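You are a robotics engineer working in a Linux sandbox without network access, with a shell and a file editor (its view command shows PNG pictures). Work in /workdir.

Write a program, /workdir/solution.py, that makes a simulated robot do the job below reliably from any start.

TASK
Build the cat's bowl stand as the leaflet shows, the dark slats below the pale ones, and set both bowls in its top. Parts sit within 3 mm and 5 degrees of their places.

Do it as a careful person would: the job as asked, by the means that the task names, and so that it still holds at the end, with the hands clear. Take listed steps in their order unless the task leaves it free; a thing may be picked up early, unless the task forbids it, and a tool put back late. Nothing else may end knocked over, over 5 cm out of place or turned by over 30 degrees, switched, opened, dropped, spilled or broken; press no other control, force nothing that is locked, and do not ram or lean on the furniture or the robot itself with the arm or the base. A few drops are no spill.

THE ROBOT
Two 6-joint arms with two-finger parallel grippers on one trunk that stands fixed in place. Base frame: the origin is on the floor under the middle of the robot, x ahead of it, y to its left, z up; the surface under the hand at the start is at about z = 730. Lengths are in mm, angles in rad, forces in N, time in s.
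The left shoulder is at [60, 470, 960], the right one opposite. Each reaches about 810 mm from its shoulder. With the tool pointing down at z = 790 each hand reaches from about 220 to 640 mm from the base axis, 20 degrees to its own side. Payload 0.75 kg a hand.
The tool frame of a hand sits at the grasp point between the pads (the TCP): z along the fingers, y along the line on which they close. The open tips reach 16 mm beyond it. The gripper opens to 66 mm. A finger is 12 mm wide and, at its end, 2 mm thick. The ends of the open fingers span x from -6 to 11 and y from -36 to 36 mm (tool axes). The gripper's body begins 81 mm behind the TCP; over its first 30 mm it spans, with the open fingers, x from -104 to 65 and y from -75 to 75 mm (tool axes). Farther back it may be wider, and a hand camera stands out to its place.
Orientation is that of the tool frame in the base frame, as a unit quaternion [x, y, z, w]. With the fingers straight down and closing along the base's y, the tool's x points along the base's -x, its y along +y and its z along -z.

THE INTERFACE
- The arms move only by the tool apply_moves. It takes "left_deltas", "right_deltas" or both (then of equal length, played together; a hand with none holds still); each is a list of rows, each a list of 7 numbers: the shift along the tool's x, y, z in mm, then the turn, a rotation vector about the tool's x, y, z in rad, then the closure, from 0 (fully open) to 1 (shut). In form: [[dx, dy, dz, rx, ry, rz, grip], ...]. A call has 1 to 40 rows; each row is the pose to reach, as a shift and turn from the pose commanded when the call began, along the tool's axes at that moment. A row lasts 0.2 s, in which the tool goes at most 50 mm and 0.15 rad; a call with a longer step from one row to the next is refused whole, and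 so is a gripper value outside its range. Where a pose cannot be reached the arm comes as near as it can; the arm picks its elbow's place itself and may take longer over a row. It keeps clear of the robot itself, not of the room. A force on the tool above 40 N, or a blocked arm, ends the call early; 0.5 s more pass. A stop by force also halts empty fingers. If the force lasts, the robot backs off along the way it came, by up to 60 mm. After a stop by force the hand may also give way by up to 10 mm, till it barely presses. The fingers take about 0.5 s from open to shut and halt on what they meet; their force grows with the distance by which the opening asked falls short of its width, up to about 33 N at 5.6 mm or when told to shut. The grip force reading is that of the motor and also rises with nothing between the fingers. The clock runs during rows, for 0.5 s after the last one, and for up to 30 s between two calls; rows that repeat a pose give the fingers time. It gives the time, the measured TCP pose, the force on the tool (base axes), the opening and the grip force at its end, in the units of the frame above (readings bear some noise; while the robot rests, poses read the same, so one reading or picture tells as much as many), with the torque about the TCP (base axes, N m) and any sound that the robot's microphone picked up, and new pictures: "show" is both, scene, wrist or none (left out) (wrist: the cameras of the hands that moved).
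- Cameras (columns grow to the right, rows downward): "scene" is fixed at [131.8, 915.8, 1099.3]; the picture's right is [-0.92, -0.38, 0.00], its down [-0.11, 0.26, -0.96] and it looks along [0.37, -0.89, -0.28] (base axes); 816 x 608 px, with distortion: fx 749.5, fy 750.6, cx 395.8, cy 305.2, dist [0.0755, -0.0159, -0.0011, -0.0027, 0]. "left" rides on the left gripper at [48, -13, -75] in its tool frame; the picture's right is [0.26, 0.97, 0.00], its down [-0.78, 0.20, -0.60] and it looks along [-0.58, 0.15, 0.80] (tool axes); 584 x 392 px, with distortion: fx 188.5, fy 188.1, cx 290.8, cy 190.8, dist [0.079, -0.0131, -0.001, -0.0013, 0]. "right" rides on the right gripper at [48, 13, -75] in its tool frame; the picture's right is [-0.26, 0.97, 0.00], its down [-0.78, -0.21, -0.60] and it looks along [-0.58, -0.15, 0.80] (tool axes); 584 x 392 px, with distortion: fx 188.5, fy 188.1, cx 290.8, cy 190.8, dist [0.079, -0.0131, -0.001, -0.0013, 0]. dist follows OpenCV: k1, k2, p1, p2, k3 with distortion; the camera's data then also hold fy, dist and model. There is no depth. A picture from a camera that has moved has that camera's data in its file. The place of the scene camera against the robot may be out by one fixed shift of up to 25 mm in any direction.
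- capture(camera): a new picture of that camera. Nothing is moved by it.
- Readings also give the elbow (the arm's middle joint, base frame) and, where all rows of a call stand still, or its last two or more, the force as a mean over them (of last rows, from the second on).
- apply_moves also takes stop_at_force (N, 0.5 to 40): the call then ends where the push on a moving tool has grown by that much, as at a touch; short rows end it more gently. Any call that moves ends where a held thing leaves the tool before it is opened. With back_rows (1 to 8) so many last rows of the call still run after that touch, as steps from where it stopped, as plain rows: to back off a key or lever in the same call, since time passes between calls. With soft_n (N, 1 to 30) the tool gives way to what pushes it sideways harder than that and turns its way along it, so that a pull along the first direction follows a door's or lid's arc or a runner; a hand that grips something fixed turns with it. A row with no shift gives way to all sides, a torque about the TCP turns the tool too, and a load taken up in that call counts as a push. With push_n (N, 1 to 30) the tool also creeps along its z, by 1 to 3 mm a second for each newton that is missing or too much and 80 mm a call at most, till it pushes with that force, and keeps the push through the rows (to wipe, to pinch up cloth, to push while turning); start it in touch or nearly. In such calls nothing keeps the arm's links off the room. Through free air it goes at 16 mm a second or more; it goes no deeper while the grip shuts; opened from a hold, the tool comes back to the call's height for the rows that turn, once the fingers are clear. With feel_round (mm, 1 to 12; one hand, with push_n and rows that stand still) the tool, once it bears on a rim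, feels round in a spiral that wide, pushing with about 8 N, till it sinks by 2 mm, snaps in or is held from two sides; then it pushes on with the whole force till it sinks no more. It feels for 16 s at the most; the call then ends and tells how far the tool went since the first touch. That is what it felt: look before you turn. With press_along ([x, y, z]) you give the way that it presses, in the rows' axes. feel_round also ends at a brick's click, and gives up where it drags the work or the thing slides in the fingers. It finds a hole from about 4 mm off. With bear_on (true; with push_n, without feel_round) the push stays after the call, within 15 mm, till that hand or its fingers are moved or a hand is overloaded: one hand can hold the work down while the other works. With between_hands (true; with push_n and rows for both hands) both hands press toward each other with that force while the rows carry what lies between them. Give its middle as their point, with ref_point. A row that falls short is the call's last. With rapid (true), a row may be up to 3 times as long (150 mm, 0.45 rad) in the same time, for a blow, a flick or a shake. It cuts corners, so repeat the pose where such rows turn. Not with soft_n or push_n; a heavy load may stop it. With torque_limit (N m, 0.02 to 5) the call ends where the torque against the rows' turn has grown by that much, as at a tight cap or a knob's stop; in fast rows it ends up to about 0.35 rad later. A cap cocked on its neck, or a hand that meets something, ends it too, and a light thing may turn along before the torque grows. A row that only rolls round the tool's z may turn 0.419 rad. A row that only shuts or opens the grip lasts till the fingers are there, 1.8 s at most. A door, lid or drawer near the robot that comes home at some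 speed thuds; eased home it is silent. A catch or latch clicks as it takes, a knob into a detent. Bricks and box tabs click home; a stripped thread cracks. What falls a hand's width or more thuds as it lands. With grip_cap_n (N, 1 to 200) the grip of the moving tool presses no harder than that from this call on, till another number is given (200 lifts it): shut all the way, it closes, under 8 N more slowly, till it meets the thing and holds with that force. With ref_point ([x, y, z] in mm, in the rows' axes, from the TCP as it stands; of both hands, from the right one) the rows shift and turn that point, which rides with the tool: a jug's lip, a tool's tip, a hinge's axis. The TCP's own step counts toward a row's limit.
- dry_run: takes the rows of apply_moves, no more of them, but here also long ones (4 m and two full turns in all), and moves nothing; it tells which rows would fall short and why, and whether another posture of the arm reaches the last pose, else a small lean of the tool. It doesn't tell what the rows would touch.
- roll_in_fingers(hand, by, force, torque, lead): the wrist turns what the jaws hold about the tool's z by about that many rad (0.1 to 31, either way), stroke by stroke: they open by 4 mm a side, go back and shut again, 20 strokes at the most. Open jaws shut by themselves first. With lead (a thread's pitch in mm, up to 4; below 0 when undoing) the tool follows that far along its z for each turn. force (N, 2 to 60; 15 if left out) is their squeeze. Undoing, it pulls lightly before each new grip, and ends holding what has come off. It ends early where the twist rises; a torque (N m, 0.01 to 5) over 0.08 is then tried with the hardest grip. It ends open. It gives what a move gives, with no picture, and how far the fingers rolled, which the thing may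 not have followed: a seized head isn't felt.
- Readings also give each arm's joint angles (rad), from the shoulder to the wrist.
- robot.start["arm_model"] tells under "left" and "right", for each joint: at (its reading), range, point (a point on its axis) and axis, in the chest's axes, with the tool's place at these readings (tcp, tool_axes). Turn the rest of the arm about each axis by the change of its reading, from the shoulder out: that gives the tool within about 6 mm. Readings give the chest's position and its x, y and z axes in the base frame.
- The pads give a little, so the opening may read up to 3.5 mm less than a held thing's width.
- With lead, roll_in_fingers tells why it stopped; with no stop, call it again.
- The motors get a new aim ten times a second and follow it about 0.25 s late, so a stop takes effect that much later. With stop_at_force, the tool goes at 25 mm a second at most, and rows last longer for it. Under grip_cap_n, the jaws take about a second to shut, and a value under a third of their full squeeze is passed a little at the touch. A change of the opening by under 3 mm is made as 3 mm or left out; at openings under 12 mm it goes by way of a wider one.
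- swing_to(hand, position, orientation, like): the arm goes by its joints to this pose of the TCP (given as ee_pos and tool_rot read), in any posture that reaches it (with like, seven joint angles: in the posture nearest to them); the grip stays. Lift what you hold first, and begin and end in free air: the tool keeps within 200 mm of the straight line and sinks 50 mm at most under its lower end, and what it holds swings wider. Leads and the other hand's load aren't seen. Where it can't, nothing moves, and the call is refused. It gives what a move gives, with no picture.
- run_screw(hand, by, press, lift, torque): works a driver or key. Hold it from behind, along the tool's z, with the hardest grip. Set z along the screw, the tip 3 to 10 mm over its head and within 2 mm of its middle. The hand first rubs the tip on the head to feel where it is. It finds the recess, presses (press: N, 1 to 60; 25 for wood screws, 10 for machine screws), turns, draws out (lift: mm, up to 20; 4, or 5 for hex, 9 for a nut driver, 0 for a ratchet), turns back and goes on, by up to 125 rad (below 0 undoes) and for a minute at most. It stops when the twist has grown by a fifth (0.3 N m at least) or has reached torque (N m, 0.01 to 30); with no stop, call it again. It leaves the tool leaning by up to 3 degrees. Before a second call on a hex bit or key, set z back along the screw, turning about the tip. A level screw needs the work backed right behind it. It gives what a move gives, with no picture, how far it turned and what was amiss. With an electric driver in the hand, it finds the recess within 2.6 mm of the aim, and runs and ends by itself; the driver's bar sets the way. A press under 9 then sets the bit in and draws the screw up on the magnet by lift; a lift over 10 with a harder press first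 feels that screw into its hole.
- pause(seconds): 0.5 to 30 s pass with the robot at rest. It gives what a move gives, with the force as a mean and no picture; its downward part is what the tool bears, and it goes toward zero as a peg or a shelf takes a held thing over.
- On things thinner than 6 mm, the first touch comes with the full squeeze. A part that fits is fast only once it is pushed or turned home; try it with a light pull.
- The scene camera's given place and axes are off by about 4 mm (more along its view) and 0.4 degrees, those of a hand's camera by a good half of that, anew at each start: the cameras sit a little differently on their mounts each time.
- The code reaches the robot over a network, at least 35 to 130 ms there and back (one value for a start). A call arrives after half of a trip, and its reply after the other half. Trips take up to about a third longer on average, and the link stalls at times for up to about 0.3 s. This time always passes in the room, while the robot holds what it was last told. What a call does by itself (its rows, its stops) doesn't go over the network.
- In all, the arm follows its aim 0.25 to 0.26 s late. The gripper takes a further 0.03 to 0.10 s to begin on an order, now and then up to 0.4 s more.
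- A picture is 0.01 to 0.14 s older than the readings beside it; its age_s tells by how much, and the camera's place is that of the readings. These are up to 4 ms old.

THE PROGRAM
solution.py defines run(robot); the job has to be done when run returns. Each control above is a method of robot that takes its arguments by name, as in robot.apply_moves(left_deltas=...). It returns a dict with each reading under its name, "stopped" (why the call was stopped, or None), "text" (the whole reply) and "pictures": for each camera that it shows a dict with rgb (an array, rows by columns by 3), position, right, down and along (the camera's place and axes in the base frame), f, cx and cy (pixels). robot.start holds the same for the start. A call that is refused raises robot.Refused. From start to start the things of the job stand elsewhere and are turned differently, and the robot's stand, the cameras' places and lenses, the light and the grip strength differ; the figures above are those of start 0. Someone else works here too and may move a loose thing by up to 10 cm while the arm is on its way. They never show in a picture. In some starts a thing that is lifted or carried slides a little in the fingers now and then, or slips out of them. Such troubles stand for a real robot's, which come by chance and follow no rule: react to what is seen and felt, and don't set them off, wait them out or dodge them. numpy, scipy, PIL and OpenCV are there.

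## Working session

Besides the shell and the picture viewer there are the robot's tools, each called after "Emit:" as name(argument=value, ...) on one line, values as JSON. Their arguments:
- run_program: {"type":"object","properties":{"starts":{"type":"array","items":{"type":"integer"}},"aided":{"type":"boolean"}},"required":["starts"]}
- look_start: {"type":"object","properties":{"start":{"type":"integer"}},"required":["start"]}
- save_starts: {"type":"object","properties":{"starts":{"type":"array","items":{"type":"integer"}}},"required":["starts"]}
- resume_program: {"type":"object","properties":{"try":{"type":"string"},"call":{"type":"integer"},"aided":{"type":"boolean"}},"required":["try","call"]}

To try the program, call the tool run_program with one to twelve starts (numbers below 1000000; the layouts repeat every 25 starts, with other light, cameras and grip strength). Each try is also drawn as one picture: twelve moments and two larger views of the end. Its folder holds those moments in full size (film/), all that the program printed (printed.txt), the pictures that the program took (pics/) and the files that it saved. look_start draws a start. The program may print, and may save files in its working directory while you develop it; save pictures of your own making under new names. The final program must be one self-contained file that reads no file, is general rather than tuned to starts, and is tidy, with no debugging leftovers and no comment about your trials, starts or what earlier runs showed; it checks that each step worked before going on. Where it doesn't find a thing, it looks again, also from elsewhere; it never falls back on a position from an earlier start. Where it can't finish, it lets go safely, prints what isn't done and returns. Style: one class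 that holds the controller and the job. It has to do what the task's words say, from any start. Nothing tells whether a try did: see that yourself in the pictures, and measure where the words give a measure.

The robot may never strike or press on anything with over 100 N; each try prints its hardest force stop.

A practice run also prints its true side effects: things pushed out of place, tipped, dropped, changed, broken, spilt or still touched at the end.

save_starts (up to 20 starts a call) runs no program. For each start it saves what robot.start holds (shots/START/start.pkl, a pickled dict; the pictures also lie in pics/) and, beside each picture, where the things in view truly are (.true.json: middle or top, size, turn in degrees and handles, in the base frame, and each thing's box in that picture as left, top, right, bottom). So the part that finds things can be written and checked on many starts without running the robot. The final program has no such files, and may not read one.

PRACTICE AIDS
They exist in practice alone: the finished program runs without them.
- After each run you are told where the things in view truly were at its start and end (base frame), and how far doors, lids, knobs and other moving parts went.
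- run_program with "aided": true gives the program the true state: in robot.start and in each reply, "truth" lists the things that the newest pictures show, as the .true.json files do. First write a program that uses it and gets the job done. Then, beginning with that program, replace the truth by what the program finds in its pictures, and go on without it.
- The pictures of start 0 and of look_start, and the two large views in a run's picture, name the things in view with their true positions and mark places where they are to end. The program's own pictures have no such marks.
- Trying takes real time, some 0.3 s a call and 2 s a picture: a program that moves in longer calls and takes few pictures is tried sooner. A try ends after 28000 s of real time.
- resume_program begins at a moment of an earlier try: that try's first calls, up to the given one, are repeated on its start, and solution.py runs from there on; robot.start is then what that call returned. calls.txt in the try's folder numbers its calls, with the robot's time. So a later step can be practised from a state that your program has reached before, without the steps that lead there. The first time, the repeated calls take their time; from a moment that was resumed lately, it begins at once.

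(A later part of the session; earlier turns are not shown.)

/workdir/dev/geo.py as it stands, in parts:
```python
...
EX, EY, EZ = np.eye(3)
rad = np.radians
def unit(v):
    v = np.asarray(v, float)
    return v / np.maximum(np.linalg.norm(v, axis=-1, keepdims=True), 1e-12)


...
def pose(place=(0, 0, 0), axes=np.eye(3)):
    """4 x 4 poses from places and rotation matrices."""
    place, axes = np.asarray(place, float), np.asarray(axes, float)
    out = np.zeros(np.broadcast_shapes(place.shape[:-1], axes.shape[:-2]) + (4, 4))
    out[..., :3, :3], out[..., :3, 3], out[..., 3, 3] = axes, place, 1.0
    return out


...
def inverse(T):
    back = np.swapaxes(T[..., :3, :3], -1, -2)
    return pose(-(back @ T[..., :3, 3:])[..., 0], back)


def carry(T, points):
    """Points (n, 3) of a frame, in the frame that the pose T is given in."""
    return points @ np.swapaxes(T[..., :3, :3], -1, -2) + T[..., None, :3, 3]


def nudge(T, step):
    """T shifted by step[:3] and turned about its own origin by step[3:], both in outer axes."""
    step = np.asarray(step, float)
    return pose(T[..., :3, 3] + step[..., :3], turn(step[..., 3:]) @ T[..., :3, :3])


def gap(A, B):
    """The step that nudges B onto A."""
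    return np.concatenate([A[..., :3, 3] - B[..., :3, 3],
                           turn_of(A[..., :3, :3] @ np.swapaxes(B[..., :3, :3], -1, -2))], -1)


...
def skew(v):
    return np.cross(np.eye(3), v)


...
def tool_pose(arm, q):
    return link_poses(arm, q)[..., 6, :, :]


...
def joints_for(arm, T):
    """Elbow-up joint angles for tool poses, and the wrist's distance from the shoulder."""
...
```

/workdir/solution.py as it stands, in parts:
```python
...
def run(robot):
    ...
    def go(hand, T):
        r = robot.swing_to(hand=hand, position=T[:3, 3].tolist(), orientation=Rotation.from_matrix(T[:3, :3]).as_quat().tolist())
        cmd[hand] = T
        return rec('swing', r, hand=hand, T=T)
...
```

```bash
cd /workdir; cat > dev/t1.py <<'EOF'
import pickle,sys
sys.path.insert(0,'dev')
from geo import *
from types import SimpleNamespace as NS
np.set_printoptions(precision=1,suppress=True,linewidth=200)
arms = {h: NS(shoulder=np.array([60, s * 470, 960.]), upper=305.94, fore=300., tool=199.8) for h, s in (('left', 1), ('right', -1))}
def rq(r,h):
    q=np.array(r[h+'_joint angles']); s=-1 if h=='left' else 1
    return np.array([s*q[0],q[1]+.1974,q[3]-.1974,s*q[4],q[5],s*q[6]])
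L=pickle.load(open('runs/005_start0/log.pkl','rb'))
n=0
for tag,r,k in L:
    if tag in('swing','fric','pause'):
        h=k['hand']; q=rq(r,h); qc,_=joints_for(arms[h],k['T'])
        n+=1
        if tag=='fric' and n%2: continue
        print(tag,h[0],'lag mrad',(q-qc)*1000,'fk err',tool_pose(arms[h],q)[:3,3]-r[h+'_ee_pos'],'F',r[h+'_wrist_force'])
    if tag=='fing': print(k['hand'],r[k['hand']+'_opening'],r[k['hand']+'_grip_force'])
from PIL import Image
ims=[Image.fromarray(r['pictures'][k['hand']]['rgb']) for tag,r,k in L if tag=='side']
M=Image.new('RGB',(1752,392+500))
for i,j in enumerate((0,2,4)): M.paste(ims[j],(584*i,0))
for i,j in enumerate((1,6,7)): M.paste(ims[j].crop((200,0,784,500)),(584*i,392))
M.save('v/a.png')
EOF
python3 dev/t1.py
```

```text
swing r lag mrad [ 2.8 22.1 -4.1  2.   4.5  2.8] fk err [0.3 0.5 0.3] F [3.1, 2.1, 1.7]
swing l lag mrad [ -3.3   9.6  -7.3 -22.7  10.6  20. ] fk err [ 0.4 -0.1 -0.7] F [0.2, -0.7, 1.7]
left 65.9 0.0
left 52.9 0.1
left 40.0 0.0
left 25.9 0.1
left 12.9 0.1
left 8.1 0.0
left 0.0 25.8
swing l lag mrad [-2.3  8.  13.5  0.4  0.3 -3.6] fk err [ 0.  -0.2 -0.6] F [-4.7, 3.0, -0.8]
fric l lag mrad [-1.3 10.  10.5 -5.6 -0.7  0.4] fk err [ 0.1 -0.5 -0.4] F [-3.9, 2.5, 0.3]
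fric l lag mrad [-4.3  7.  15.5 -2.6 -2.7 -1.6] fk err [-0.2  0.  -0. ] F [-4.6, 2.7, -0.4]
fric l lag mrad [ 0.7  7.  14.5 -4.6 -3.7  2.4] fk err [ 0.6  0.1 -0.3] F [-3.9, 3.1, -1.2]
fric l lag mrad [-4.3  8.  13.5 -2.6  0.3  1.4] fk err [-0.2 -0.1 -0.6] F [-5.0, 2.5, -1.0]
fric l lag mrad [ 1.7  9.  11.5  0.4  0.3  3.4] fk err [ 0.4  0.2 -0.6] F [-3.4, 2.2, -0.1]
fric l lag mrad [ 3.7 15.   2.5  0.4  5.3  3.4] fk err [ 0.3 -0.7 -0.5] F [-0.6, 0.7, 0.0]
fric l lag mrad [ 2.7 21.  -0.5  1.4  4.3  5.4] fk err [-0.3 -0.3 -0.3] F [4.5, -1.4, 1.1]
fric l lag mrad [ 1.7 27.  -3.5  3.4  7.3  2.4] fk err [ 0.6 -0.3 -0.2] F [1.2, -0.9, -0.2]
fric l lag mrad [ 2.7 32.  -4.5  1.4  6.3  6.4] fk err [ 0.7  0.1 -0.3] F [3.6, -2.9, -1.3]
fric l lag mrad [ 4.7 38.  -3.5 -3.6  5.3  3.4] fk err [-0.3 -0.1 -0.9] F [4.9, -3.2, 0.0]
fric l lag mrad [ 2.7 37.   2.5  2.4  0.3  5.4] fk err [ 0.2 -0.1 -1.1] F [5.7, -3.9, -1.0]
fric l lag mrad [-0.3 39.  -2.5  7.4  5.3 -1.6] fk err [ 0.2 -0.1 -0.7] F [4.9, -4.1, -1.0]
fric l lag mrad [-0.3 37.  -0.5 -2.6  0.3 -1.6] fk err [ 0.3 -0.3 -0.6] F [5.2, -4.2, 0.4]
fric l lag mrad [-3.3 30.   7.5 -2.6 -3.7 -3.6] fk err [ 0.5 -0.5 -0.3] F [1.6, -1.4, -1.2]
fric l lag mrad [ 1.7 24.  15.5 -8.6 -1.7  6.4] fk err [ 0.4  0.1 -0.7] F [-2.1, 1.5, -1.9]
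fric l lag mrad [-2.3 18.  16.5 -5.6 -3.7 -2.6] fk err [-0.2  0.4 -1.1] F [-3.4, 0.9, -2.3]
pause l lag mrad [-0.3 15.   3.5 -8.6  5.3  3.4] fk err [ 0.3 -0.3 -0.2] F [-2.9, 2.2, -0.4]
swing l lag mrad [-3.8  6.8 15.5  6.1 -0.8 -1.3] fk err [ 0.1 -0.5 -0.4] F [-3.7, 2.0, 1.2]
fric l lag mrad [-1.8  9.8 12.5  2.1  3.2 -0.3] fk err [ 0.1 -0.2 -0.1] F [-5.7, 2.6, 0.3]
fric l lag mrad [-2.8 10.8 10.5  5.1  3.2 -9.3] fk err [-0.1 -0.2 -0.7] F [-4.2, 1.8, 0.8]
fric l lag mrad [-4.8  9.8 14.5  3.1 -2.8 -8.3] fk err [ 0.3 -0.4 -0.6] F [-5.7, 2.2, -0.1]
fric l lag mrad [-3.8  8.8 13.5  1.1 -0.8 -7.3] fk err [ 0.3 -0.3  0.3] F [-6.2, 2.4, 0.5]
fric l lag mrad [-1.8 12.8  8.5  3.1  4.2  3.7] fk err [ 0.5  0.1 -0.7] F [-2.7, -0.3, 1.0]
fric l lag mrad [ 2.2 18.8  0.5  8.1  2.2  0.7] fk err [ 0.5 -0.1 -0.4] F [3.2, -1.4, 0.1]
fric l lag mrad [ 3.2 24.8 -2.5 12.1  3.2 -6.3] fk err [ 0.6  0.5 -1. ] F [4.2, -2.8, -0.6]
fric l lag mrad [ 3.2 30.8 -3.5 12.1  5.2 -0.3] fk err [ 0.   0.2 -1.2] F [5.4, -2.4, -0.6]
fric l lag mrad [ 4.2 34.8 -4.5  7.1  5.2  2.7] fk err [ 0.5 -0.4  0.1] F [4.9, -2.3, -0.8]
fric l lag mrad [ 5.2 40.8 -1.5  1.1  4.2  4.7] fk err [ 0.4  0.1 -0.6] F [7.4, -2.0, -2.0]
fric l lag mrad [ 2.2 41.8 -2.5  8.1  6.2  1.7] fk err [-0.  -0.5 -0.3] F [6.8, -3.4, -2.5]
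fric l lag mrad [ 5.2 41.8 -1.5  1.1  8.2  5.7] fk err [ 0.1  0.3 -0. ] F [6.7, -2.9, -2.1]
fric l lag mrad [-0.8 36.8  5.5  1.1 -2.8 -3.3] fk err [ 0.3 -0.2 -0.5] F [3.7, -0.8, -2.7]
fric l lag mrad [-2.8 30.8 13.5  3.1  0.2  1.7] fk err [ 0.1 -0.  -1.1] F [-1.4, 1.2, -1.9]
fric l lag mrad [-1.8 22.8 15.5 -4.9 -4.8  6.7] fk err [ 0.5 -0.1  0.4] F [-2.3, 0.4, -0.6]
fric l lag mrad [-2.8 16.8 13.5  0.1  3.2 -5.3] fk err [ 0.3 -0.2 -0. ] F [-4.6, 1.1, -1.2]
pause l lag mrad [-3.8 13.8 13.5 -0.9 -4.8  3.7] fk err [ 0.6 -0.6  0.8] F [-1.3, -0.3, -0.3]
swing l lag mrad [ 2.5 36.5 14.4 -5.  -1.5  4.5] fk err [ 0.4 -0.   0.5] F [-0.1, 0.1, -2.9]
swing r lag mrad [  1.3   7.5  -0.5 -15.    2.7   7. ] fk err [ 0.5  0.2 -0.3] F [-1.0, -0.4, 0.7]
swing l lag mrad [ 2.5 35.5  5.4  0.   1.5 -8.3] fk err [ 0.7  0.  -0.5] F [2.6, -4.6, -0.5]
swing r lag mrad [-3.2 20.1 11.9  3.  -2.5 -4.2] fk err [ 0.5 -0.3  0.5] F [0.7, 1.0, -1.0]
swing l lag mrad [-5.8 22.4 -1.7  2.  -0.3 -2.7] fk err [ 0.   0.1 -0.2] F [3.7, 1.1, -0.5]
swing l lag mrad [-0.8 17.4  0.3 -2.  -0.3  8.1] fk err [ 0.6 -0.1  0.2] F [1.3, 0.5, 0.1]
swing r lag mrad [ -3.6   7.6  10.5  48.2  11.9 -45. ] fk err [ 0.6 -0.2 -1. ] F [-3.1, -2.3, 1.9]
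right 65.9 0.1
right 45.9 0.1
right 25.9 0.0
right 8.1 0.1
right 0.0 25.6
```

View /workdir/v/a.png

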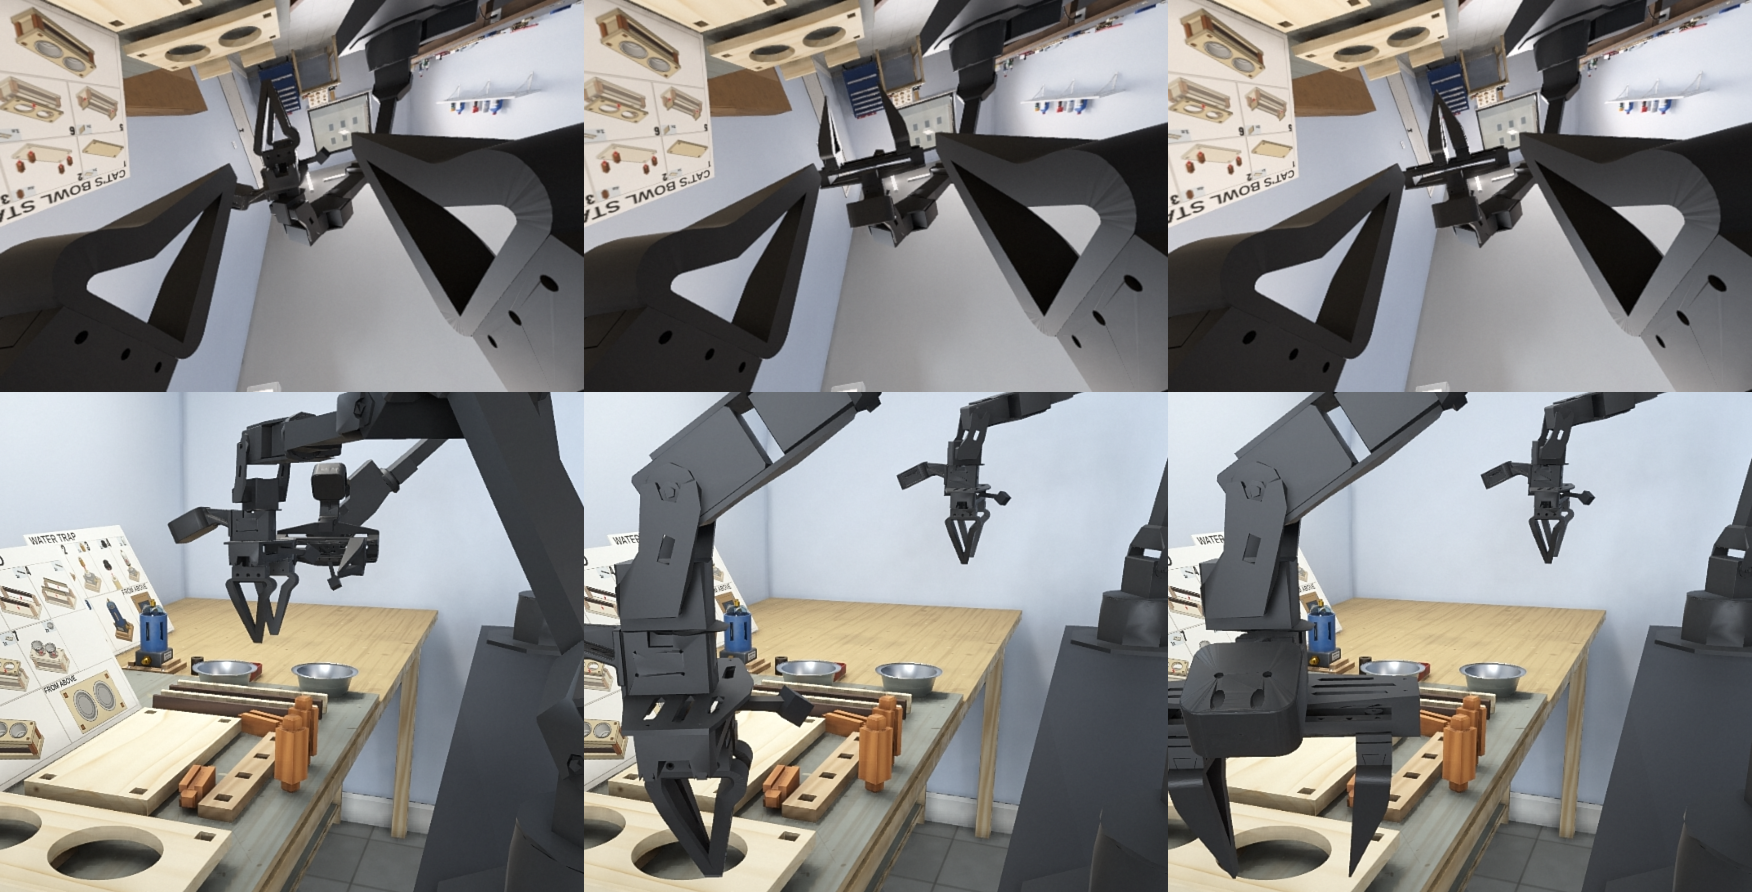

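```bash
cd /workdir; cat > dev/t1.py <<'EOF'
import pickle,sys
sys.path.insert(0,'dev')
from geo import *
from types import SimpleNamespace as NS
import cv2
np.set_printoptions(precision=1,suppress=True,linewidth=200)
arms = {h: NS(shoulder=np.array([60, s * 470, 960.]), upper=305.94, fore=300., tool=199.8) for h, s in (('left', 1), ('right', -1))}
def rq(r,h):
    q=np.array(r[h+'_joint angles']); s=-1 if h=='left' else 1
    return np.array([s*q[0],q[1]+.1974,q[3]-.1974,s*q[4],q[5],s*q[6]])
L=pickle.load(open('runs/005_start0/log.pkl','rb'))
Q=[];C=[]
for tag,r,k in L:
    if tag in('fric','pause'):
        h=k['hand']; q=rq(r,h); qc,_=joints_for(arms[h],k['T']); Q.append(q);C.append(qc)
    if tag=='fing': print(r['time'],r[k['hand']+'_ee_pos'],rq(r,k['hand'])*1000)
Q=np.array(Q);C=np.array(C)
im=np.full((600,1500,3),255,np.uint8)
for j in range(6):
    for b in range(2):
        sl=slice(33*b,33*b+33); c0=C[sl][-1,j]
        for A,col in((C,(0,0,255)),(Q,(255,0,0))):
            pts=np.stack([j*250+5+np.arange(33)*7,b*300+150-(A[sl,j]-c0)*2000],1).astype(int)
            cv2.polylines(im,[pts],False,col,1)
            for p in pts: cv2.circle(im,tuple(p),2,col,-1)
cv2.imwrite('v/a.png',im)
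print((Q[28:33]-C[32])*1000); print((Q[61:66]-C[65])*1000)
EOF
python3 dev/t1.py
```

```text
5.0 [538.4, 119.8, 895.2] [ -728.    714.4  1441.6  1072.    333.  -1300. ]
6.6 [538.4, 120.3, 893.9] [ -726.    714.4  1446.6  1084.    323.  -1311. ]
8.3 [538.5, 120.4, 893.7] [ -726.    715.4  1448.6  1089.    323.  -1311. ]
9.7 [538.9, 120.7, 893.9] [ -726.    715.4  1448.6  1100.    323.  -1328. ]
11.3 [538.0, 120.5, 892.8] [ -726.    715.4  1448.6  1082.    323.  -1311. ]
13.0 [537.8, 120.9, 892.3] [ -726.    715.4  1448.6  1077.    325.  -1304. ]
14.4 [538.2, 120.8, 892.6] [ -726.    715.4  1448.6  1089.    325.  -1316. ]
108.7 [497.1, -103.7, 890.9] [ 698.   639.4 1586.6    5.    66.    -5. ]
110.3 [497.2, -103.7, 890.9] [ 696.   640.4 1584.6   12.    66.    -9. ]
112.0 [497.8, -103.6, 891.7] [ 698.   640.4 1584.6  -28.    63.    31. ]
113.6 [497.5, -103.4, 891.4] [ 698.   640.4 1584.6  -24.    65.    21. ]
115.0 [497.5, -103.2, 891.5] [ 698.   640.4 1582.6  -17.    66.    16. ]
[[ -7.3  15.   27.5 -32.6 -25.7 -17.6]
 [ -7.3  15.   22.5 -20.6 -17.7 -17.6]
 [ -5.3  15.   20.5 -13.6 -11.7 -10.6]
 [ -0.3  15.    8.5  -9.6   2.3   1.4]
 [ -0.3  15.    3.5  -8.6   5.3   3.4]]
[[-10.8  13.8  27.5 -28.9 -28.8 -17.3]
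 [ -8.8  13.8  22.5 -15.9 -14.8 -17.3]
 [ -5.8  13.8  17.5  -7.9  -4.8 -13.3]
 [ -3.8  13.8  15.5  -0.9  -4.8   0.7]
 [ -3.8  13.8  13.5  -0.9  -4.8   3.7]]
```

View /workdir/v/a.png

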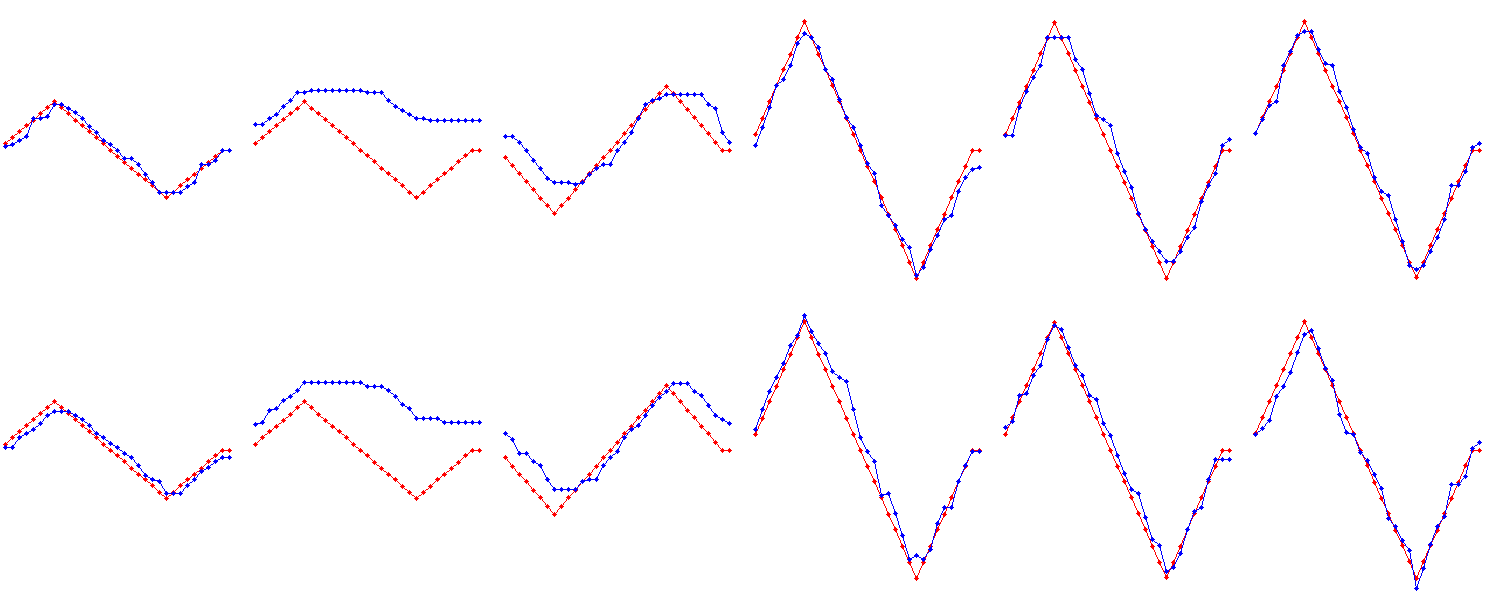

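```bash
cd /workdir
cat > dev/vis.py <<'EOF'
from types import SimpleNamespace as Record
import cv2
from scipy.spatial import cKDTree
from geo import *

# ---------------------------------------------------------------- shapes
# A shape has boxes (what it fills) and edges (what a camera sees of it). An edge is a
# row of its two ends and the outward normals of the two faces that meet at it.


def box(x, y, z):
    return np.array([x, y, z], float).T


def outline_edges(corners, z, side=1):
    """Edges round a level face that looks up (side 1) or down; a hole runs clockwise."""
    a = np.column_stack([corners, np.full(len(corners), z)])
    b = np.roll(a, -1, 0)
    return np.stack([a, b, np.tile(side * EZ, (len(a), 1)), unit(np.cross(b - a, EZ))], 1)


def upright_edges(corners, low, high):
    ring = outline_edges(corners, low)
    return np.stack([ring[:, 0], ring[:, 0] + (high - low) * EZ, ring[:, 3], np.roll(ring[:, 3], 1, 0)], 1)


def prism_edges(corners, low, high):
    return np.concatenate([outline_edges(corners, high), outline_edges(corners, low, -1),
                           upright_edges(corners, low, high)])


def rectangle(x, y, at=(0, 0)):
    return np.array([[x, y], [-x, y], [-x, -y], [x, -y]]) + at


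def circle(radius, at=(0, 0), count=48):
    angle = np.arange(count) * 2 * np.pi / count
    return radius * np.column_stack([np.cos(angle), np.sin(angle)]) + at


def make_shape(kind, boxes, edges, longest=30.0):
    pieces = []
    for a, b, first, second in np.concatenate(edges):
        cuts = np.linspace(a, b, int(np.ceil(np.linalg.norm(b - a) / longest)) + 1)
        pieces += [(p, q, first, second) for p, q in zip(cuts, cuts[1:])]
    boxes = np.array(boxes)
    return Record(kind=kind, boxes=boxes, edges=np.array(pieces),
                  bounds=np.array([boxes[:, 0].min(0), boxes[:, 1].max(0)]))


def board_shape(kind, x, y, z, holes=()):
    """A slab about its middle, with half sizes x, y, z and holes in its upper face."""
    return make_shape(kind, [box((-x, x), (-y, y), (-z, z))],
                      [prism_edges(rectangle(x, y), -z, z)] + [outline_edges(h[::-1], z) for h in holes])


def leg_shape(half=14.0, tenon=8.0, groove=4.6, body=32.0, end=47.0, chamfer=2.0, low=None):
    """Upright about its middle, with the grooves in its +x and +y faces."""
    section = np.array([(half, half), (groove, half), (groove, tenon), (-groove, tenon), (-groove, half),
                        (-half, half), (-half, -half), (half, -half), (half, -groove), (tenon, -groove),
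                        (tenon, groove), (half, groove)])
    square, tip, length = rectangle(tenon, tenon), rectangle(tenon - chamfer, tenon - chamfer), (-body, body)
    edges = prism_edges(section, -body, body)
    flush = np.isclose(np.abs(edges[:, :2, :2]).max((1, 2)), tenon) & (edges[:, 0, 2] == edges[:, 1, 2])
    low = end if low is None else low
    return make_shape('leg',
                      [box((-half, tenon), (-half, tenon), length), box((tenon, half), (-half, -groove), length),
                       box((-half, -groove), (tenon, half), length), box((groove, half), (groove, half), length),
                       box((-tenon, tenon), (-tenon, tenon), (chamfer - low, end - chamfer)),
                       box((chamfer - tenon, tenon - chamfer), (chamfer - tenon, tenon - chamfer), (-low, end))],
                      [edges[~flush], upright_edges(square, body, end - chamfer), upright_edges(square, chamfer - low, -body),
                       outline_edges(square, end - chamfer), outline_edges(square, chamfer - low, -1),
                       outline_edges(tip, end), outline_edges(tip, -low, -1)], longest=32.0)


# ---------------------------------------------------------------- cameras

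def camera_pose(picture):
    axes = np.column_stack([picture['right'], picture['down'], picture['along']])
    return pose(picture['position'], Rotation.from_matrix(axes).as_matrix())


def project(view, points):
    """Pixels of points given in the camera's frame; far outside for what it cannot see."""
    k1, k2, p1, p2, k3 = view.dist
    depth = np.maximum(points[..., 2], 1.0)
    x, y = points[..., 0] / depth, points[..., 1] / depth
    r2 = x * x + y * y
    gain = 1 + r2 * (k1 + r2 * (k2 + r2 * k3))
    u = view.f[0] * (x * gain + 2 * p1 * x * y + p2 * (r2 + 2 * x * x)) + view.centre[0]
    v = view.f[1] * (y * gain + 2 * p2 * x * y + p1 * (r2 + 2 * y * y)) + view.centre[1]
    hidden = (r2 > view.field) | (points[..., 2] < 5)
    return np.stack([np.where(hidden, -1e3, u), np.where(hidden, -1e3, v)], -1)


def pixels(view, points):
    """Pixels of points given in the world."""
    camera = view.pose @ view.mount
    return project(view, (points - camera[:3, 3]) @ camera[:3, :3])


def sample(image, at):
    """Interpolated values at pixels (..., 2); zero outside the picture."""
    flat = at.reshape(-1, 2).astype(np.float32)
    padded = np.concatenate([flat, np.zeros((-len(flat) % 1024, 2), np.float32)]).reshape(-1, 1024, 2)
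    if not len(flat):
        return np.zeros(at.shape[:-1] + image.shape[2:], image.dtype)
    values = cv2.remap(image, padded, None, cv2.INTER_LINEAR)
    return values.reshape((-1,) + image.shape[2:])[:len(flat)].reshape(at.shape[:-1] + image.shape[2:])


def make_view(picture, place, mount=np.eye(4)):
    rgb = np.asarray(picture['rgb'], np.float32)
    f, centre = (picture['f'], picture.get('fy', picture['f'])), (picture['cx'], picture['cy'])
    free = np.zeros(rgb.shape[:2], np.float32)
    free[3:-3, 3:-3] = 1
    return Record(rgb=rgb, f=f, centre=centre, dist=np.asarray(picture.get('dist', np.zeros(5)), float),
                  field=1.15 * (centre[0] ** 2 + centre[1] ** 2) / f[0] ** 2, pose=place, mount=mount, free=free,
                  prior=None)


def blocked(eye, points, bodies, margin=0.35):
    """Which points are hidden from the eye by the bodies' boxes (shrunk by the margin)."""
    hidden = np.zeros(len(points), bool)
    for body in bodies:
        back = inverse(body.pose)
        start = carry(back, eye[None])[0]
        way = carry(back, points) - start
        way = 1 / np.where(np.abs(way) < 1e-6, 1e-6, way)
        rows = np.flatnonzero(~hidden)
        for k, boxes in enumerate((body.shape.bounds[None], body.shape.boxes)):
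            low = (boxes[:, None, 0] + margin - start) * way[rows]
            high = (boxes[:, None, 1] - margin - start) * way[rows]
            enter, leave = np.minimum(low, high).max(2), np.maximum(low, high).min(2)
            rows = rows[((enter < leave) & (enter < 1) & (leave > 0)).any(0)]
            if not len(rows):
                break
        hidden[rows] = True
    return hidden


# ---------------------------------------------------------------- edges in a picture

def edge_points(view, body, blockers=(), spacing=5.0):
    """Points on the body's visible edges, with the way across the edge in the picture."""
    camera = view.pose @ view.mount
    local = inverse(camera) @ body.pose
    eye = inverse(local)[:3, 3]
    edges = body.shape.edges
    facing = np.einsum('nij,nj->ni', edges[:, 2:], unit(eye - edges[:, 0])) > 0
    rows = np.flatnonzero(facing.any(1))
    ends = project(view, carry(local, edges[rows, :2].reshape(-1, 3))).reshape(-1, 2, 2)
    length = np.where(ends.min((1, 2)) > -900, np.linalg.norm(ends[:, 1] - ends[:, 0], axis=1), 0)
    count = np.where(length > 2.5, np.maximum(np.round(length / spacing), 1), 0).astype(int)
    piece = np.repeat(np.arange(len(rows)), count)
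    share = (np.arange(len(piece)) - np.repeat(np.cumsum(count) - count, count) + 0.5) / count[piece]
    row = rows[piece]
    along = edges[row, 1] - edges[row, 0]
    points = edges[row, 0] + share[:, None] * along
    at = project(view, carry(local, points))
    keep = sample(view.free, at) > 0.99
    keep[keep] = ~blocked(camera[:3, 3], carry(body.pose, points[keep]),
                          [body] + [b for b in blockers if b is not body])
    row, points, at, along, piece = row[keep], points[keep], at[keep], unit(along[keep]), piece[keep]
    tangent = unit(project(view, carry(local, points + 0.05 * along)) - at)
    across = tangent[:, ::-1] * (1, -1)
    # The way across points out of the face that is seen; of two, out of the upper one.
    up = edges[row, 2:] @ body.pose[2, :3]
    which = np.argmax(facing[row] * (2 + up), 1)
    face, other = edges[row, 2 + which], edges[row, 3 - which]
    outward = other - face * np.sum(other * face, 1, keepdims=True)
    across *= np.where(np.sum((project(view, carry(local, points + 0.05 * outward)) - at) * across, 1) < 0, -1, 1)[:, None]
    return Record(points=points, at=at, across=across, rim=~facing[row].all(1), row=row,
                  lit=up[np.arange(len(row)), which] > 0.8, size=(length / np.maximum(count, 1))[piece])


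def warmth(rgb):
    """Near 0.5 on the legs' orange wood, 0.2 on pale wood and 0 on grey."""
    return (rgb[..., 0] - 0.5 * (rgb[..., 1] + rgb[..., 2])) / (rgb[..., 0] + 25.0)


def find_steps(view, body, found, reach):
    """Add to each edge point the colour steps across it: how far off, and how strong."""
    offsets = np.arange(-reach - 2, reach + 2.1, 0.5)
    tangent = found.across[:, ::-1] * (1, -1) * np.minimum(found.size / 4, 1.4)[:, None]
    line = found.at[:, None] + offsets[:, None] * found.across[:, None]
    profile = sample(view.rgb, line[:, :, None] + np.array([-1, 0, 1])[:, None] * tangent[:, None, None]).mean(2)
    free = sample(view.free, line) > 0.99
    slope = np.zeros_like(profile)
    slope[:, 2:-2] = (profile[:, 4:] + profile[:, 3:-1] - profile[:, 1:-3] - profile[:, :-4]) / 3
    size = np.linalg.norm(slope, axis=2)
    before, here, after = size[:, 3:-5], size[:, 4:-4], size[:, 5:-3]
    inner, outer = profile[:, :-8], profile[:, 8:]
    strength = here / (0.12 * np.maximum(inner, outer).max(2) + 6)
    peak = (here > before) & (here >= after) & free[:, :-8] & free[:, 8:] & (strength > 0.3)
    if body.shape.kind == 'pale':
        peak &= ~found.lit[:, None] | (slope[:, 4:-4].sum(2) < 0)
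    if body.shape.kind == 'leg':
        peak &= (warmth(inner) > 0.2) & (found.rim[:, None] | (warmth(outer) > 0.2))
    strength = np.where(peak, np.tanh(strength / 1.5), 0)
    offset = offsets[4:-4] + 0.25 * (before - after) / np.minimum(before - 2 * here + after, -1e-6)
    best = np.argsort(-strength / (1 + np.abs(offsets[4:-4]) / reach), 1)[:, :4]
    found.offset = np.where(np.take_along_axis(peak, best, 1), np.take_along_axis(offset, best, 1), 0)
    found.strength = np.take_along_axis(strength, best, 1)
    return found


def crowded(found):
    """Edge points with another, parallel edge too near to be told apart."""
    out = np.zeros(len(found.at), bool)
    i, j = cKDTree(found.at).query_pairs(4.5, output_type='ndarray').T
    apart = np.abs(np.sum((found.at[i] - found.at[j]) * found.across[i], 1))
    near = (np.abs(np.sum(found.across[i] * found.across[j], 1)) > 0.9) & (apart < 2.0) & (apart > 0.4) & \
        (found.row[i] != found.row[j])
    out[i[near]] = out[j[near]] = True
    return out


def spread(shift, angle):
    """Information matrix of a pose known to about shift (mm) and angle (degrees)."""
    return np.diag(np.concatenate([np.broadcast_to(shift, 3), rad(np.broadcast_to(angle, 3))]) ** -2.0)


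def fit(views, bodies, loose, blockers=(), ties=(), reaches=(6, 3, 2)):
    """Move the loose views and bodies until the bodies' edges lie on the pictures' edges.

    Each loose thing is drawn to its prior (pose, information). A tie (view, body, pose,
    information) draws a body to a pose in that view's frame. Returns the covariance, and
    leaves in each body its support: per view, the points tried and the points that agree.
    """
    slot = {id(thing): slice(6 * k, 6 * k + 6) for k, thing in enumerate(loose)}
    blockers = list(bodies) + [b for b in blockers if not any(b is other for other in bodies)]
    for reach in reaches:
        pairs = [(view, body, find_steps(view, body, edge_points(view, body, blockers), reach))
                 for view in views for body in bodies]
        for view, body, found in pairs:
            found.weight = np.where(crowded(found), 0.2, 1.0) * np.minimum(found.size / 5, 1)
        for width in np.maximum(reach * np.array([0.6, 0.45, 0.3, 0.22, 0.22]), 0.5):
            normal, pull = np.zeros((6 * len(loose),) * 2), np.zeros(6 * len(loose))

            def add(parts, weight, error):
                parts = [(slot[id(thing)], slope) for thing, slope in parts if id(thing) in slot]
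                for rows, slope in parts:
                    weighted = slope.T * weight if weight.ndim == 1 else slope.T @ weight
                    pull[rows] += weighted @ error
                    for columns, other in parts:
                        normal[rows, columns] += weighted @ other

            for thing in loose:
                if thing.prior is not None:
                    add([(thing, np.eye(6))], thing.prior[1], gap(thing.prior[0], thing.pose))
            for view, body, held, information in ties:
                back = np.kron(np.eye(2), view.pose[:3, :3].T)
                lever = np.eye(6)
                lever[:3, 3:] = -skew(body.pose[:3, 3] - view.pose[:3, 3])
                add([(body, back), (view, -back @ lever)], information, gap(held, inverse(view.pose) @ body.pose))
            for view, body, found in pairs:
                world = carry(body.pose, found.points)
                moved = np.sum((pixels(view, world + np.vstack([np.zeros(3), 0.01 * np.eye(3)])[:, None]) - found.at)
                               * found.across, -1)
                slope = np.clip((moved[1:] - moved[0]).T / 0.01, -20, 20)
                errors = found.offset - moved[0][:, None]
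                belief = found.strength * np.exp(-0.5 * (errors / width) ** 2)
                total = belief.sum(1)
                found.error = (belief * errors).sum(1) / np.maximum(total, 1e-9)
                found.agree = total / (total + 0.25)
                found.slopes = [(body, np.hstack([slope, np.cross(world - body.pose[:3, 3], slope)])),
                                (view, -np.hstack([slope, np.cross(world - view.pose[:3, 3], slope)]))]
                add(found.slopes, found.weight * found.agree / width ** 2, found.error)
            step = np.linalg.solve(normal, pull) if loose else ()
            for thing in loose:
                thing.pose = nudge(thing.pose, step[slot[id(thing)]])
    for body in bodies:
        body.found = [found for _, b, found in pairs if b is body]
        body.support = np.array([(f.weight.sum(), f.weight @ f.agree) for f in body.found])
    return np.linalg.inv(normal) if loose else None
EOF
cat > dev/dbg.py <<'EOF'
from vis import *
import pickle
def draw(view,bodies,scale=2,crop=None,blockers=None,k=None):
    im=np.clip(view.rgb,0,255).astype(np.uint8)[...,::-1].copy()
    im[view.free<0.5]=im[view.free<0.5]//2+np.array([60,0,0],np.uint8)
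    im=cv2.resize(im,None,fx=scale,fy=scale,interpolation=cv2.INTER_CUBIC)
    for b in bodies:
        f=find_steps(view,b,edge_points(view,b,bodies if blockers is None else blockers,spacing=4),2)
        ok=((np.abs(f.offset)<0.7)*f.strength).max(1)>0 if len(f.at) else []
        for p,n,o in zip(f.at,f.across,ok):
            t=n[::-1]*(1,-1)*1.2
            a=((p-t+.5)*scale-.5)*16; c=((p+t+.5)*scale-.5)*16
            cv2.line(im,tuple(int(x) for x in a),tuple(int(x) for x in c),(0,200,0) if o else (255,0,255),1,cv2.LINE_AA,4)
    if crop is not None:
        im=im[int(crop[1]*scale):int(crop[3]*scale),int(crop[0]*scale):int(crop[2]*scale)]
    return im
def sheet(ims,cols,out='/workdir/v/a.png'):
    h=max(i.shape[0] for i in ims); w=max(i.shape[1] for i in ims)
    M=np.zeros((h*((len(ims)+cols-1)//cols),w*cols,3),np.uint8)
    for k,i in enumerate(ims): M[k//cols*h:k//cols*h+i.shape[0],k%cols*w:k%cols*w+i.shape[1]]=i
    cv2.imwrite(out,M)
np.set_printoptions(precision=2,suppress=True,linewidth=200)
EOF
cat > dev/t2.py <<'EOF'
import sys; sys.path.insert(0,'dev')
from dbg import *
L=pickle.load(open('runs/005_start0/log.pkl','rb'))
F=[(r['left_opening'],r['pictures']['left']['rgb']) for t,r,k in L if t=='fing' and k['hand']=='left']
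ims=[]
for o,im in (F[0],F[3],F[5]):
    im=np.clip((im/255.)**0.6*255,0,255).astype(np.uint8)[...,::-1]
    im=cv2.resize(im[110:],None,fx=1.7,fy=1.7,interpolation=cv2.INTER_CUBIC)
    for u in range(0,584,50): cv2.putText(im,str(u),(int(u*1.7),12),0,.4,(0,0,255)); cv2.line(im,(int(u*1.7),0),(int(u*1.7),2000),(0,0,255),1)
    for v in range(150,392,50): cv2.putText(im,str(v),(0,int((v-110)*1.7)),0,.4,(0,0,255)); cv2.line(im,(0,int((v-110)*1.7)),(2000,int((v-110)*1.7)),(0,0,255),1)
    ims.append(im)
sheet(ims,2)
EOF
python3 dev/t2.py
```

```text
(no output)
```

View /workdir/v/a.png

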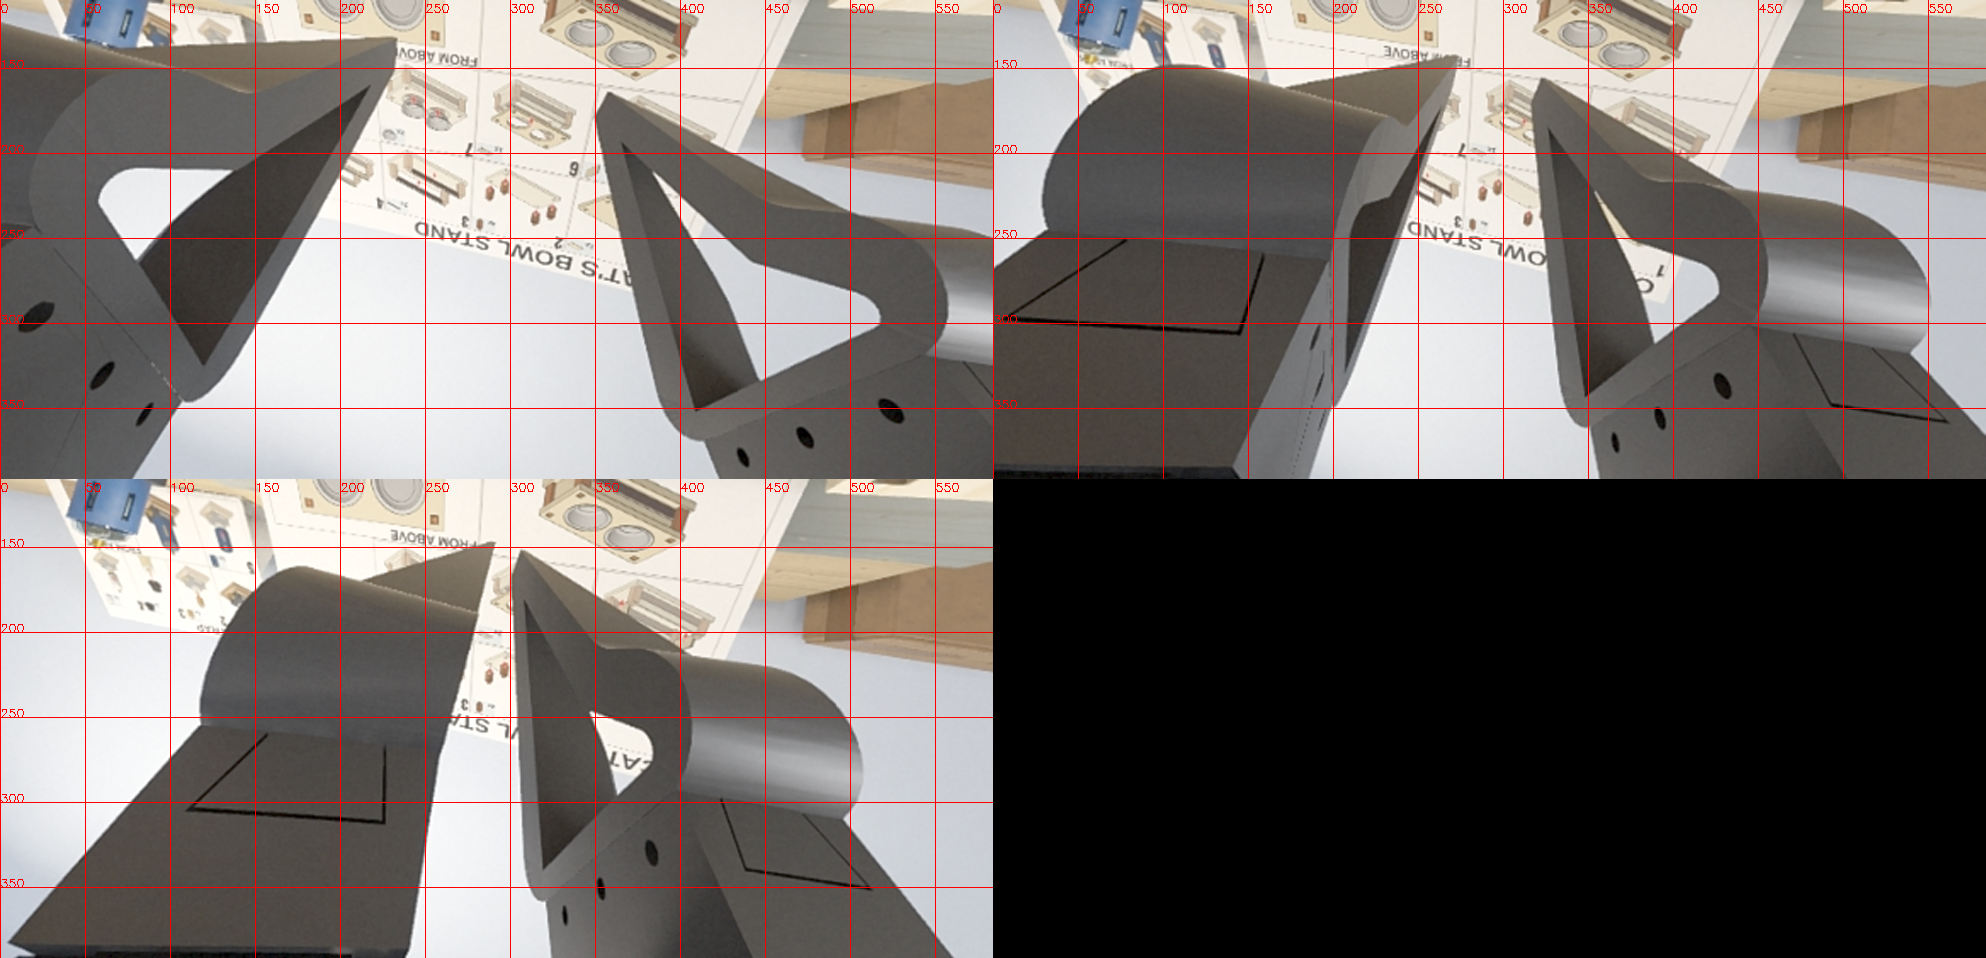

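```bash
cd /workdir; cat > dev/t2.py <<'EOF'
import sys; sys.path.insert(0,'dev')
from dbg import *
L=pickle.load(open('runs/005_start0/log.pkl','rb'))
for h in ('left','right'):
    Ms=[]
    for t,r,k in L:
        if t=='fing' and k['hand']==h:
            T=pose(r[h+'_ee_pos'],Rotation.from_quat(r[h+'_tool_rot']).as_matrix()); Ms.append(inverse(T)@camera_pose(r['pictures'][h])); pic=r['pictures'][h]
    M=np.mean(Ms,0); print(h,np.round(M,4).tolist())
    if h=='left': ML=M; v=make_view(pic,np.eye(4),M)
def ray(u,w):
    K=np.array([[v.f[0],0,v.centre[0]],[0,v.f[1],v.centre[1]],[0,0,1]])
    p=cv2.undistortPointsIter(np.array([[[u,w]]],float),K,v.dist,None,None,(3,50,1e-9))[0,0]
    return ML[:3,:3]@np.array([*p,1])
def ony(u,w,y):
    d=ray(u,w); return ML[:3,3]+d*(y-ML[1,3])/d[1]
def onx(u,w,x):
    d=ray(u,w); return ML[:3,3]+d*(x-ML[0,3])/d[0]
print('open, +y finger inner face')
for u,w in [(357,164),(350,178),(452,230),(500,236),(540,252),(557,290),(545,318),(414,368),(395,360),(425,392)]:
    print((u,w),ony(u,w,33))
print('open -y')
for u,w in [(232,132),(232,146),(148,164),(80,156),(35,180),(18,220),(22,245),(108,346),(125,338)]:
    print((u,w),ony(u,w,-33))
def tri(a,oa,b,ob,s):
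    da,db=ray(*a),ray(*b); o=ML[:3,3]
    A=np.column_stack([da,-db]); t=np.linalg.lstsq(A,np.array([0,s*(oa-ob)/2,0]),rcond=None)[0]
    return o+da*t[0]-np.array([0,s*oa/2,0])
print('tri tip',tri((357,164),65.9,(306,152),8.1,1),tri((232,132),65.9,(291,147),8.1,-1))
print('outer root',tri((540,318),25.9,(495,309),8.1,1),'inner',tri((448,301),25.9,(398,293),8.1,1))
print('outer bulge',tri((550,285),25.9,(507,280),8.1,1),tri((500,226),25.9,(455,220),8.1,1), tri((108,148),25.9,(178,161),8.1,-1))
EOF
python3 dev/t2.py
```

```text
left [[0.2547, -0.7766, -0.5762, 48.3532], [0.967, 0.2033, 0.1535, -12.9763], [-0.0021, -0.5963, 0.8028, -75.4993], [0.0, 0.0, 0.0, 1.0]]
right [[-0.2578, -0.7741, -0.5782, 46.8856], [0.9662, -0.2069, -0.1538, 13.4966], [-0.0006, -0.5983, 0.8013, -74.3603], [0.0, 0.0, 0.0, 1.0]]
open, +y finger inner face
(357, 164) [10.65 33.   12.83]
(350, 178) [ 2.07 33.   12.23]
(452, 230) [ 23.94  33.   -43.66]
(500, 236) [ 29.77  33.   -50.07]
(540, 252) [ 31.85  33.   -54.98]
(557, 290) [ 29.24  33.   -59.75]
(545, 318) [ 25.11  33.   -61.97]
(414, 368) [ -6.58  33.   -61.78]
(395, 360) [-12.66  33.   -59.09]
(425, 392) [ -6.16  33.   -65.72]
open -y
(232, 132) [  7.91 -33.    20.54]
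(232, 146) [ -0.9  -33.    22.94]
(148, 164) [ 25.6  -33.   -44.77]
(80, 156) [ 32.36 -33.   -55.01]
(35, 180) [ 32.18 -33.   -59.63]
(18, 220) [ 29.53 -33.   -62.22]
(22, 245) [ 27.05 -33.   -63.06]
(108, 346) [ -2.03 -33.   -62.85]
(125, 338) [ -7.1  -33.   -60.28]
tri tip [ 9.29  1.71 16.01] [10.64  1.3  14.05]
outer root [ 21.39  26.18 -59.96] inner [ 22.05   7.66 -60.13]
outer bulge [ 25.99  27.5  -56.27] [ 32.08  17.47 -50.24] [ 29.99 -22.07 -48.88]
```

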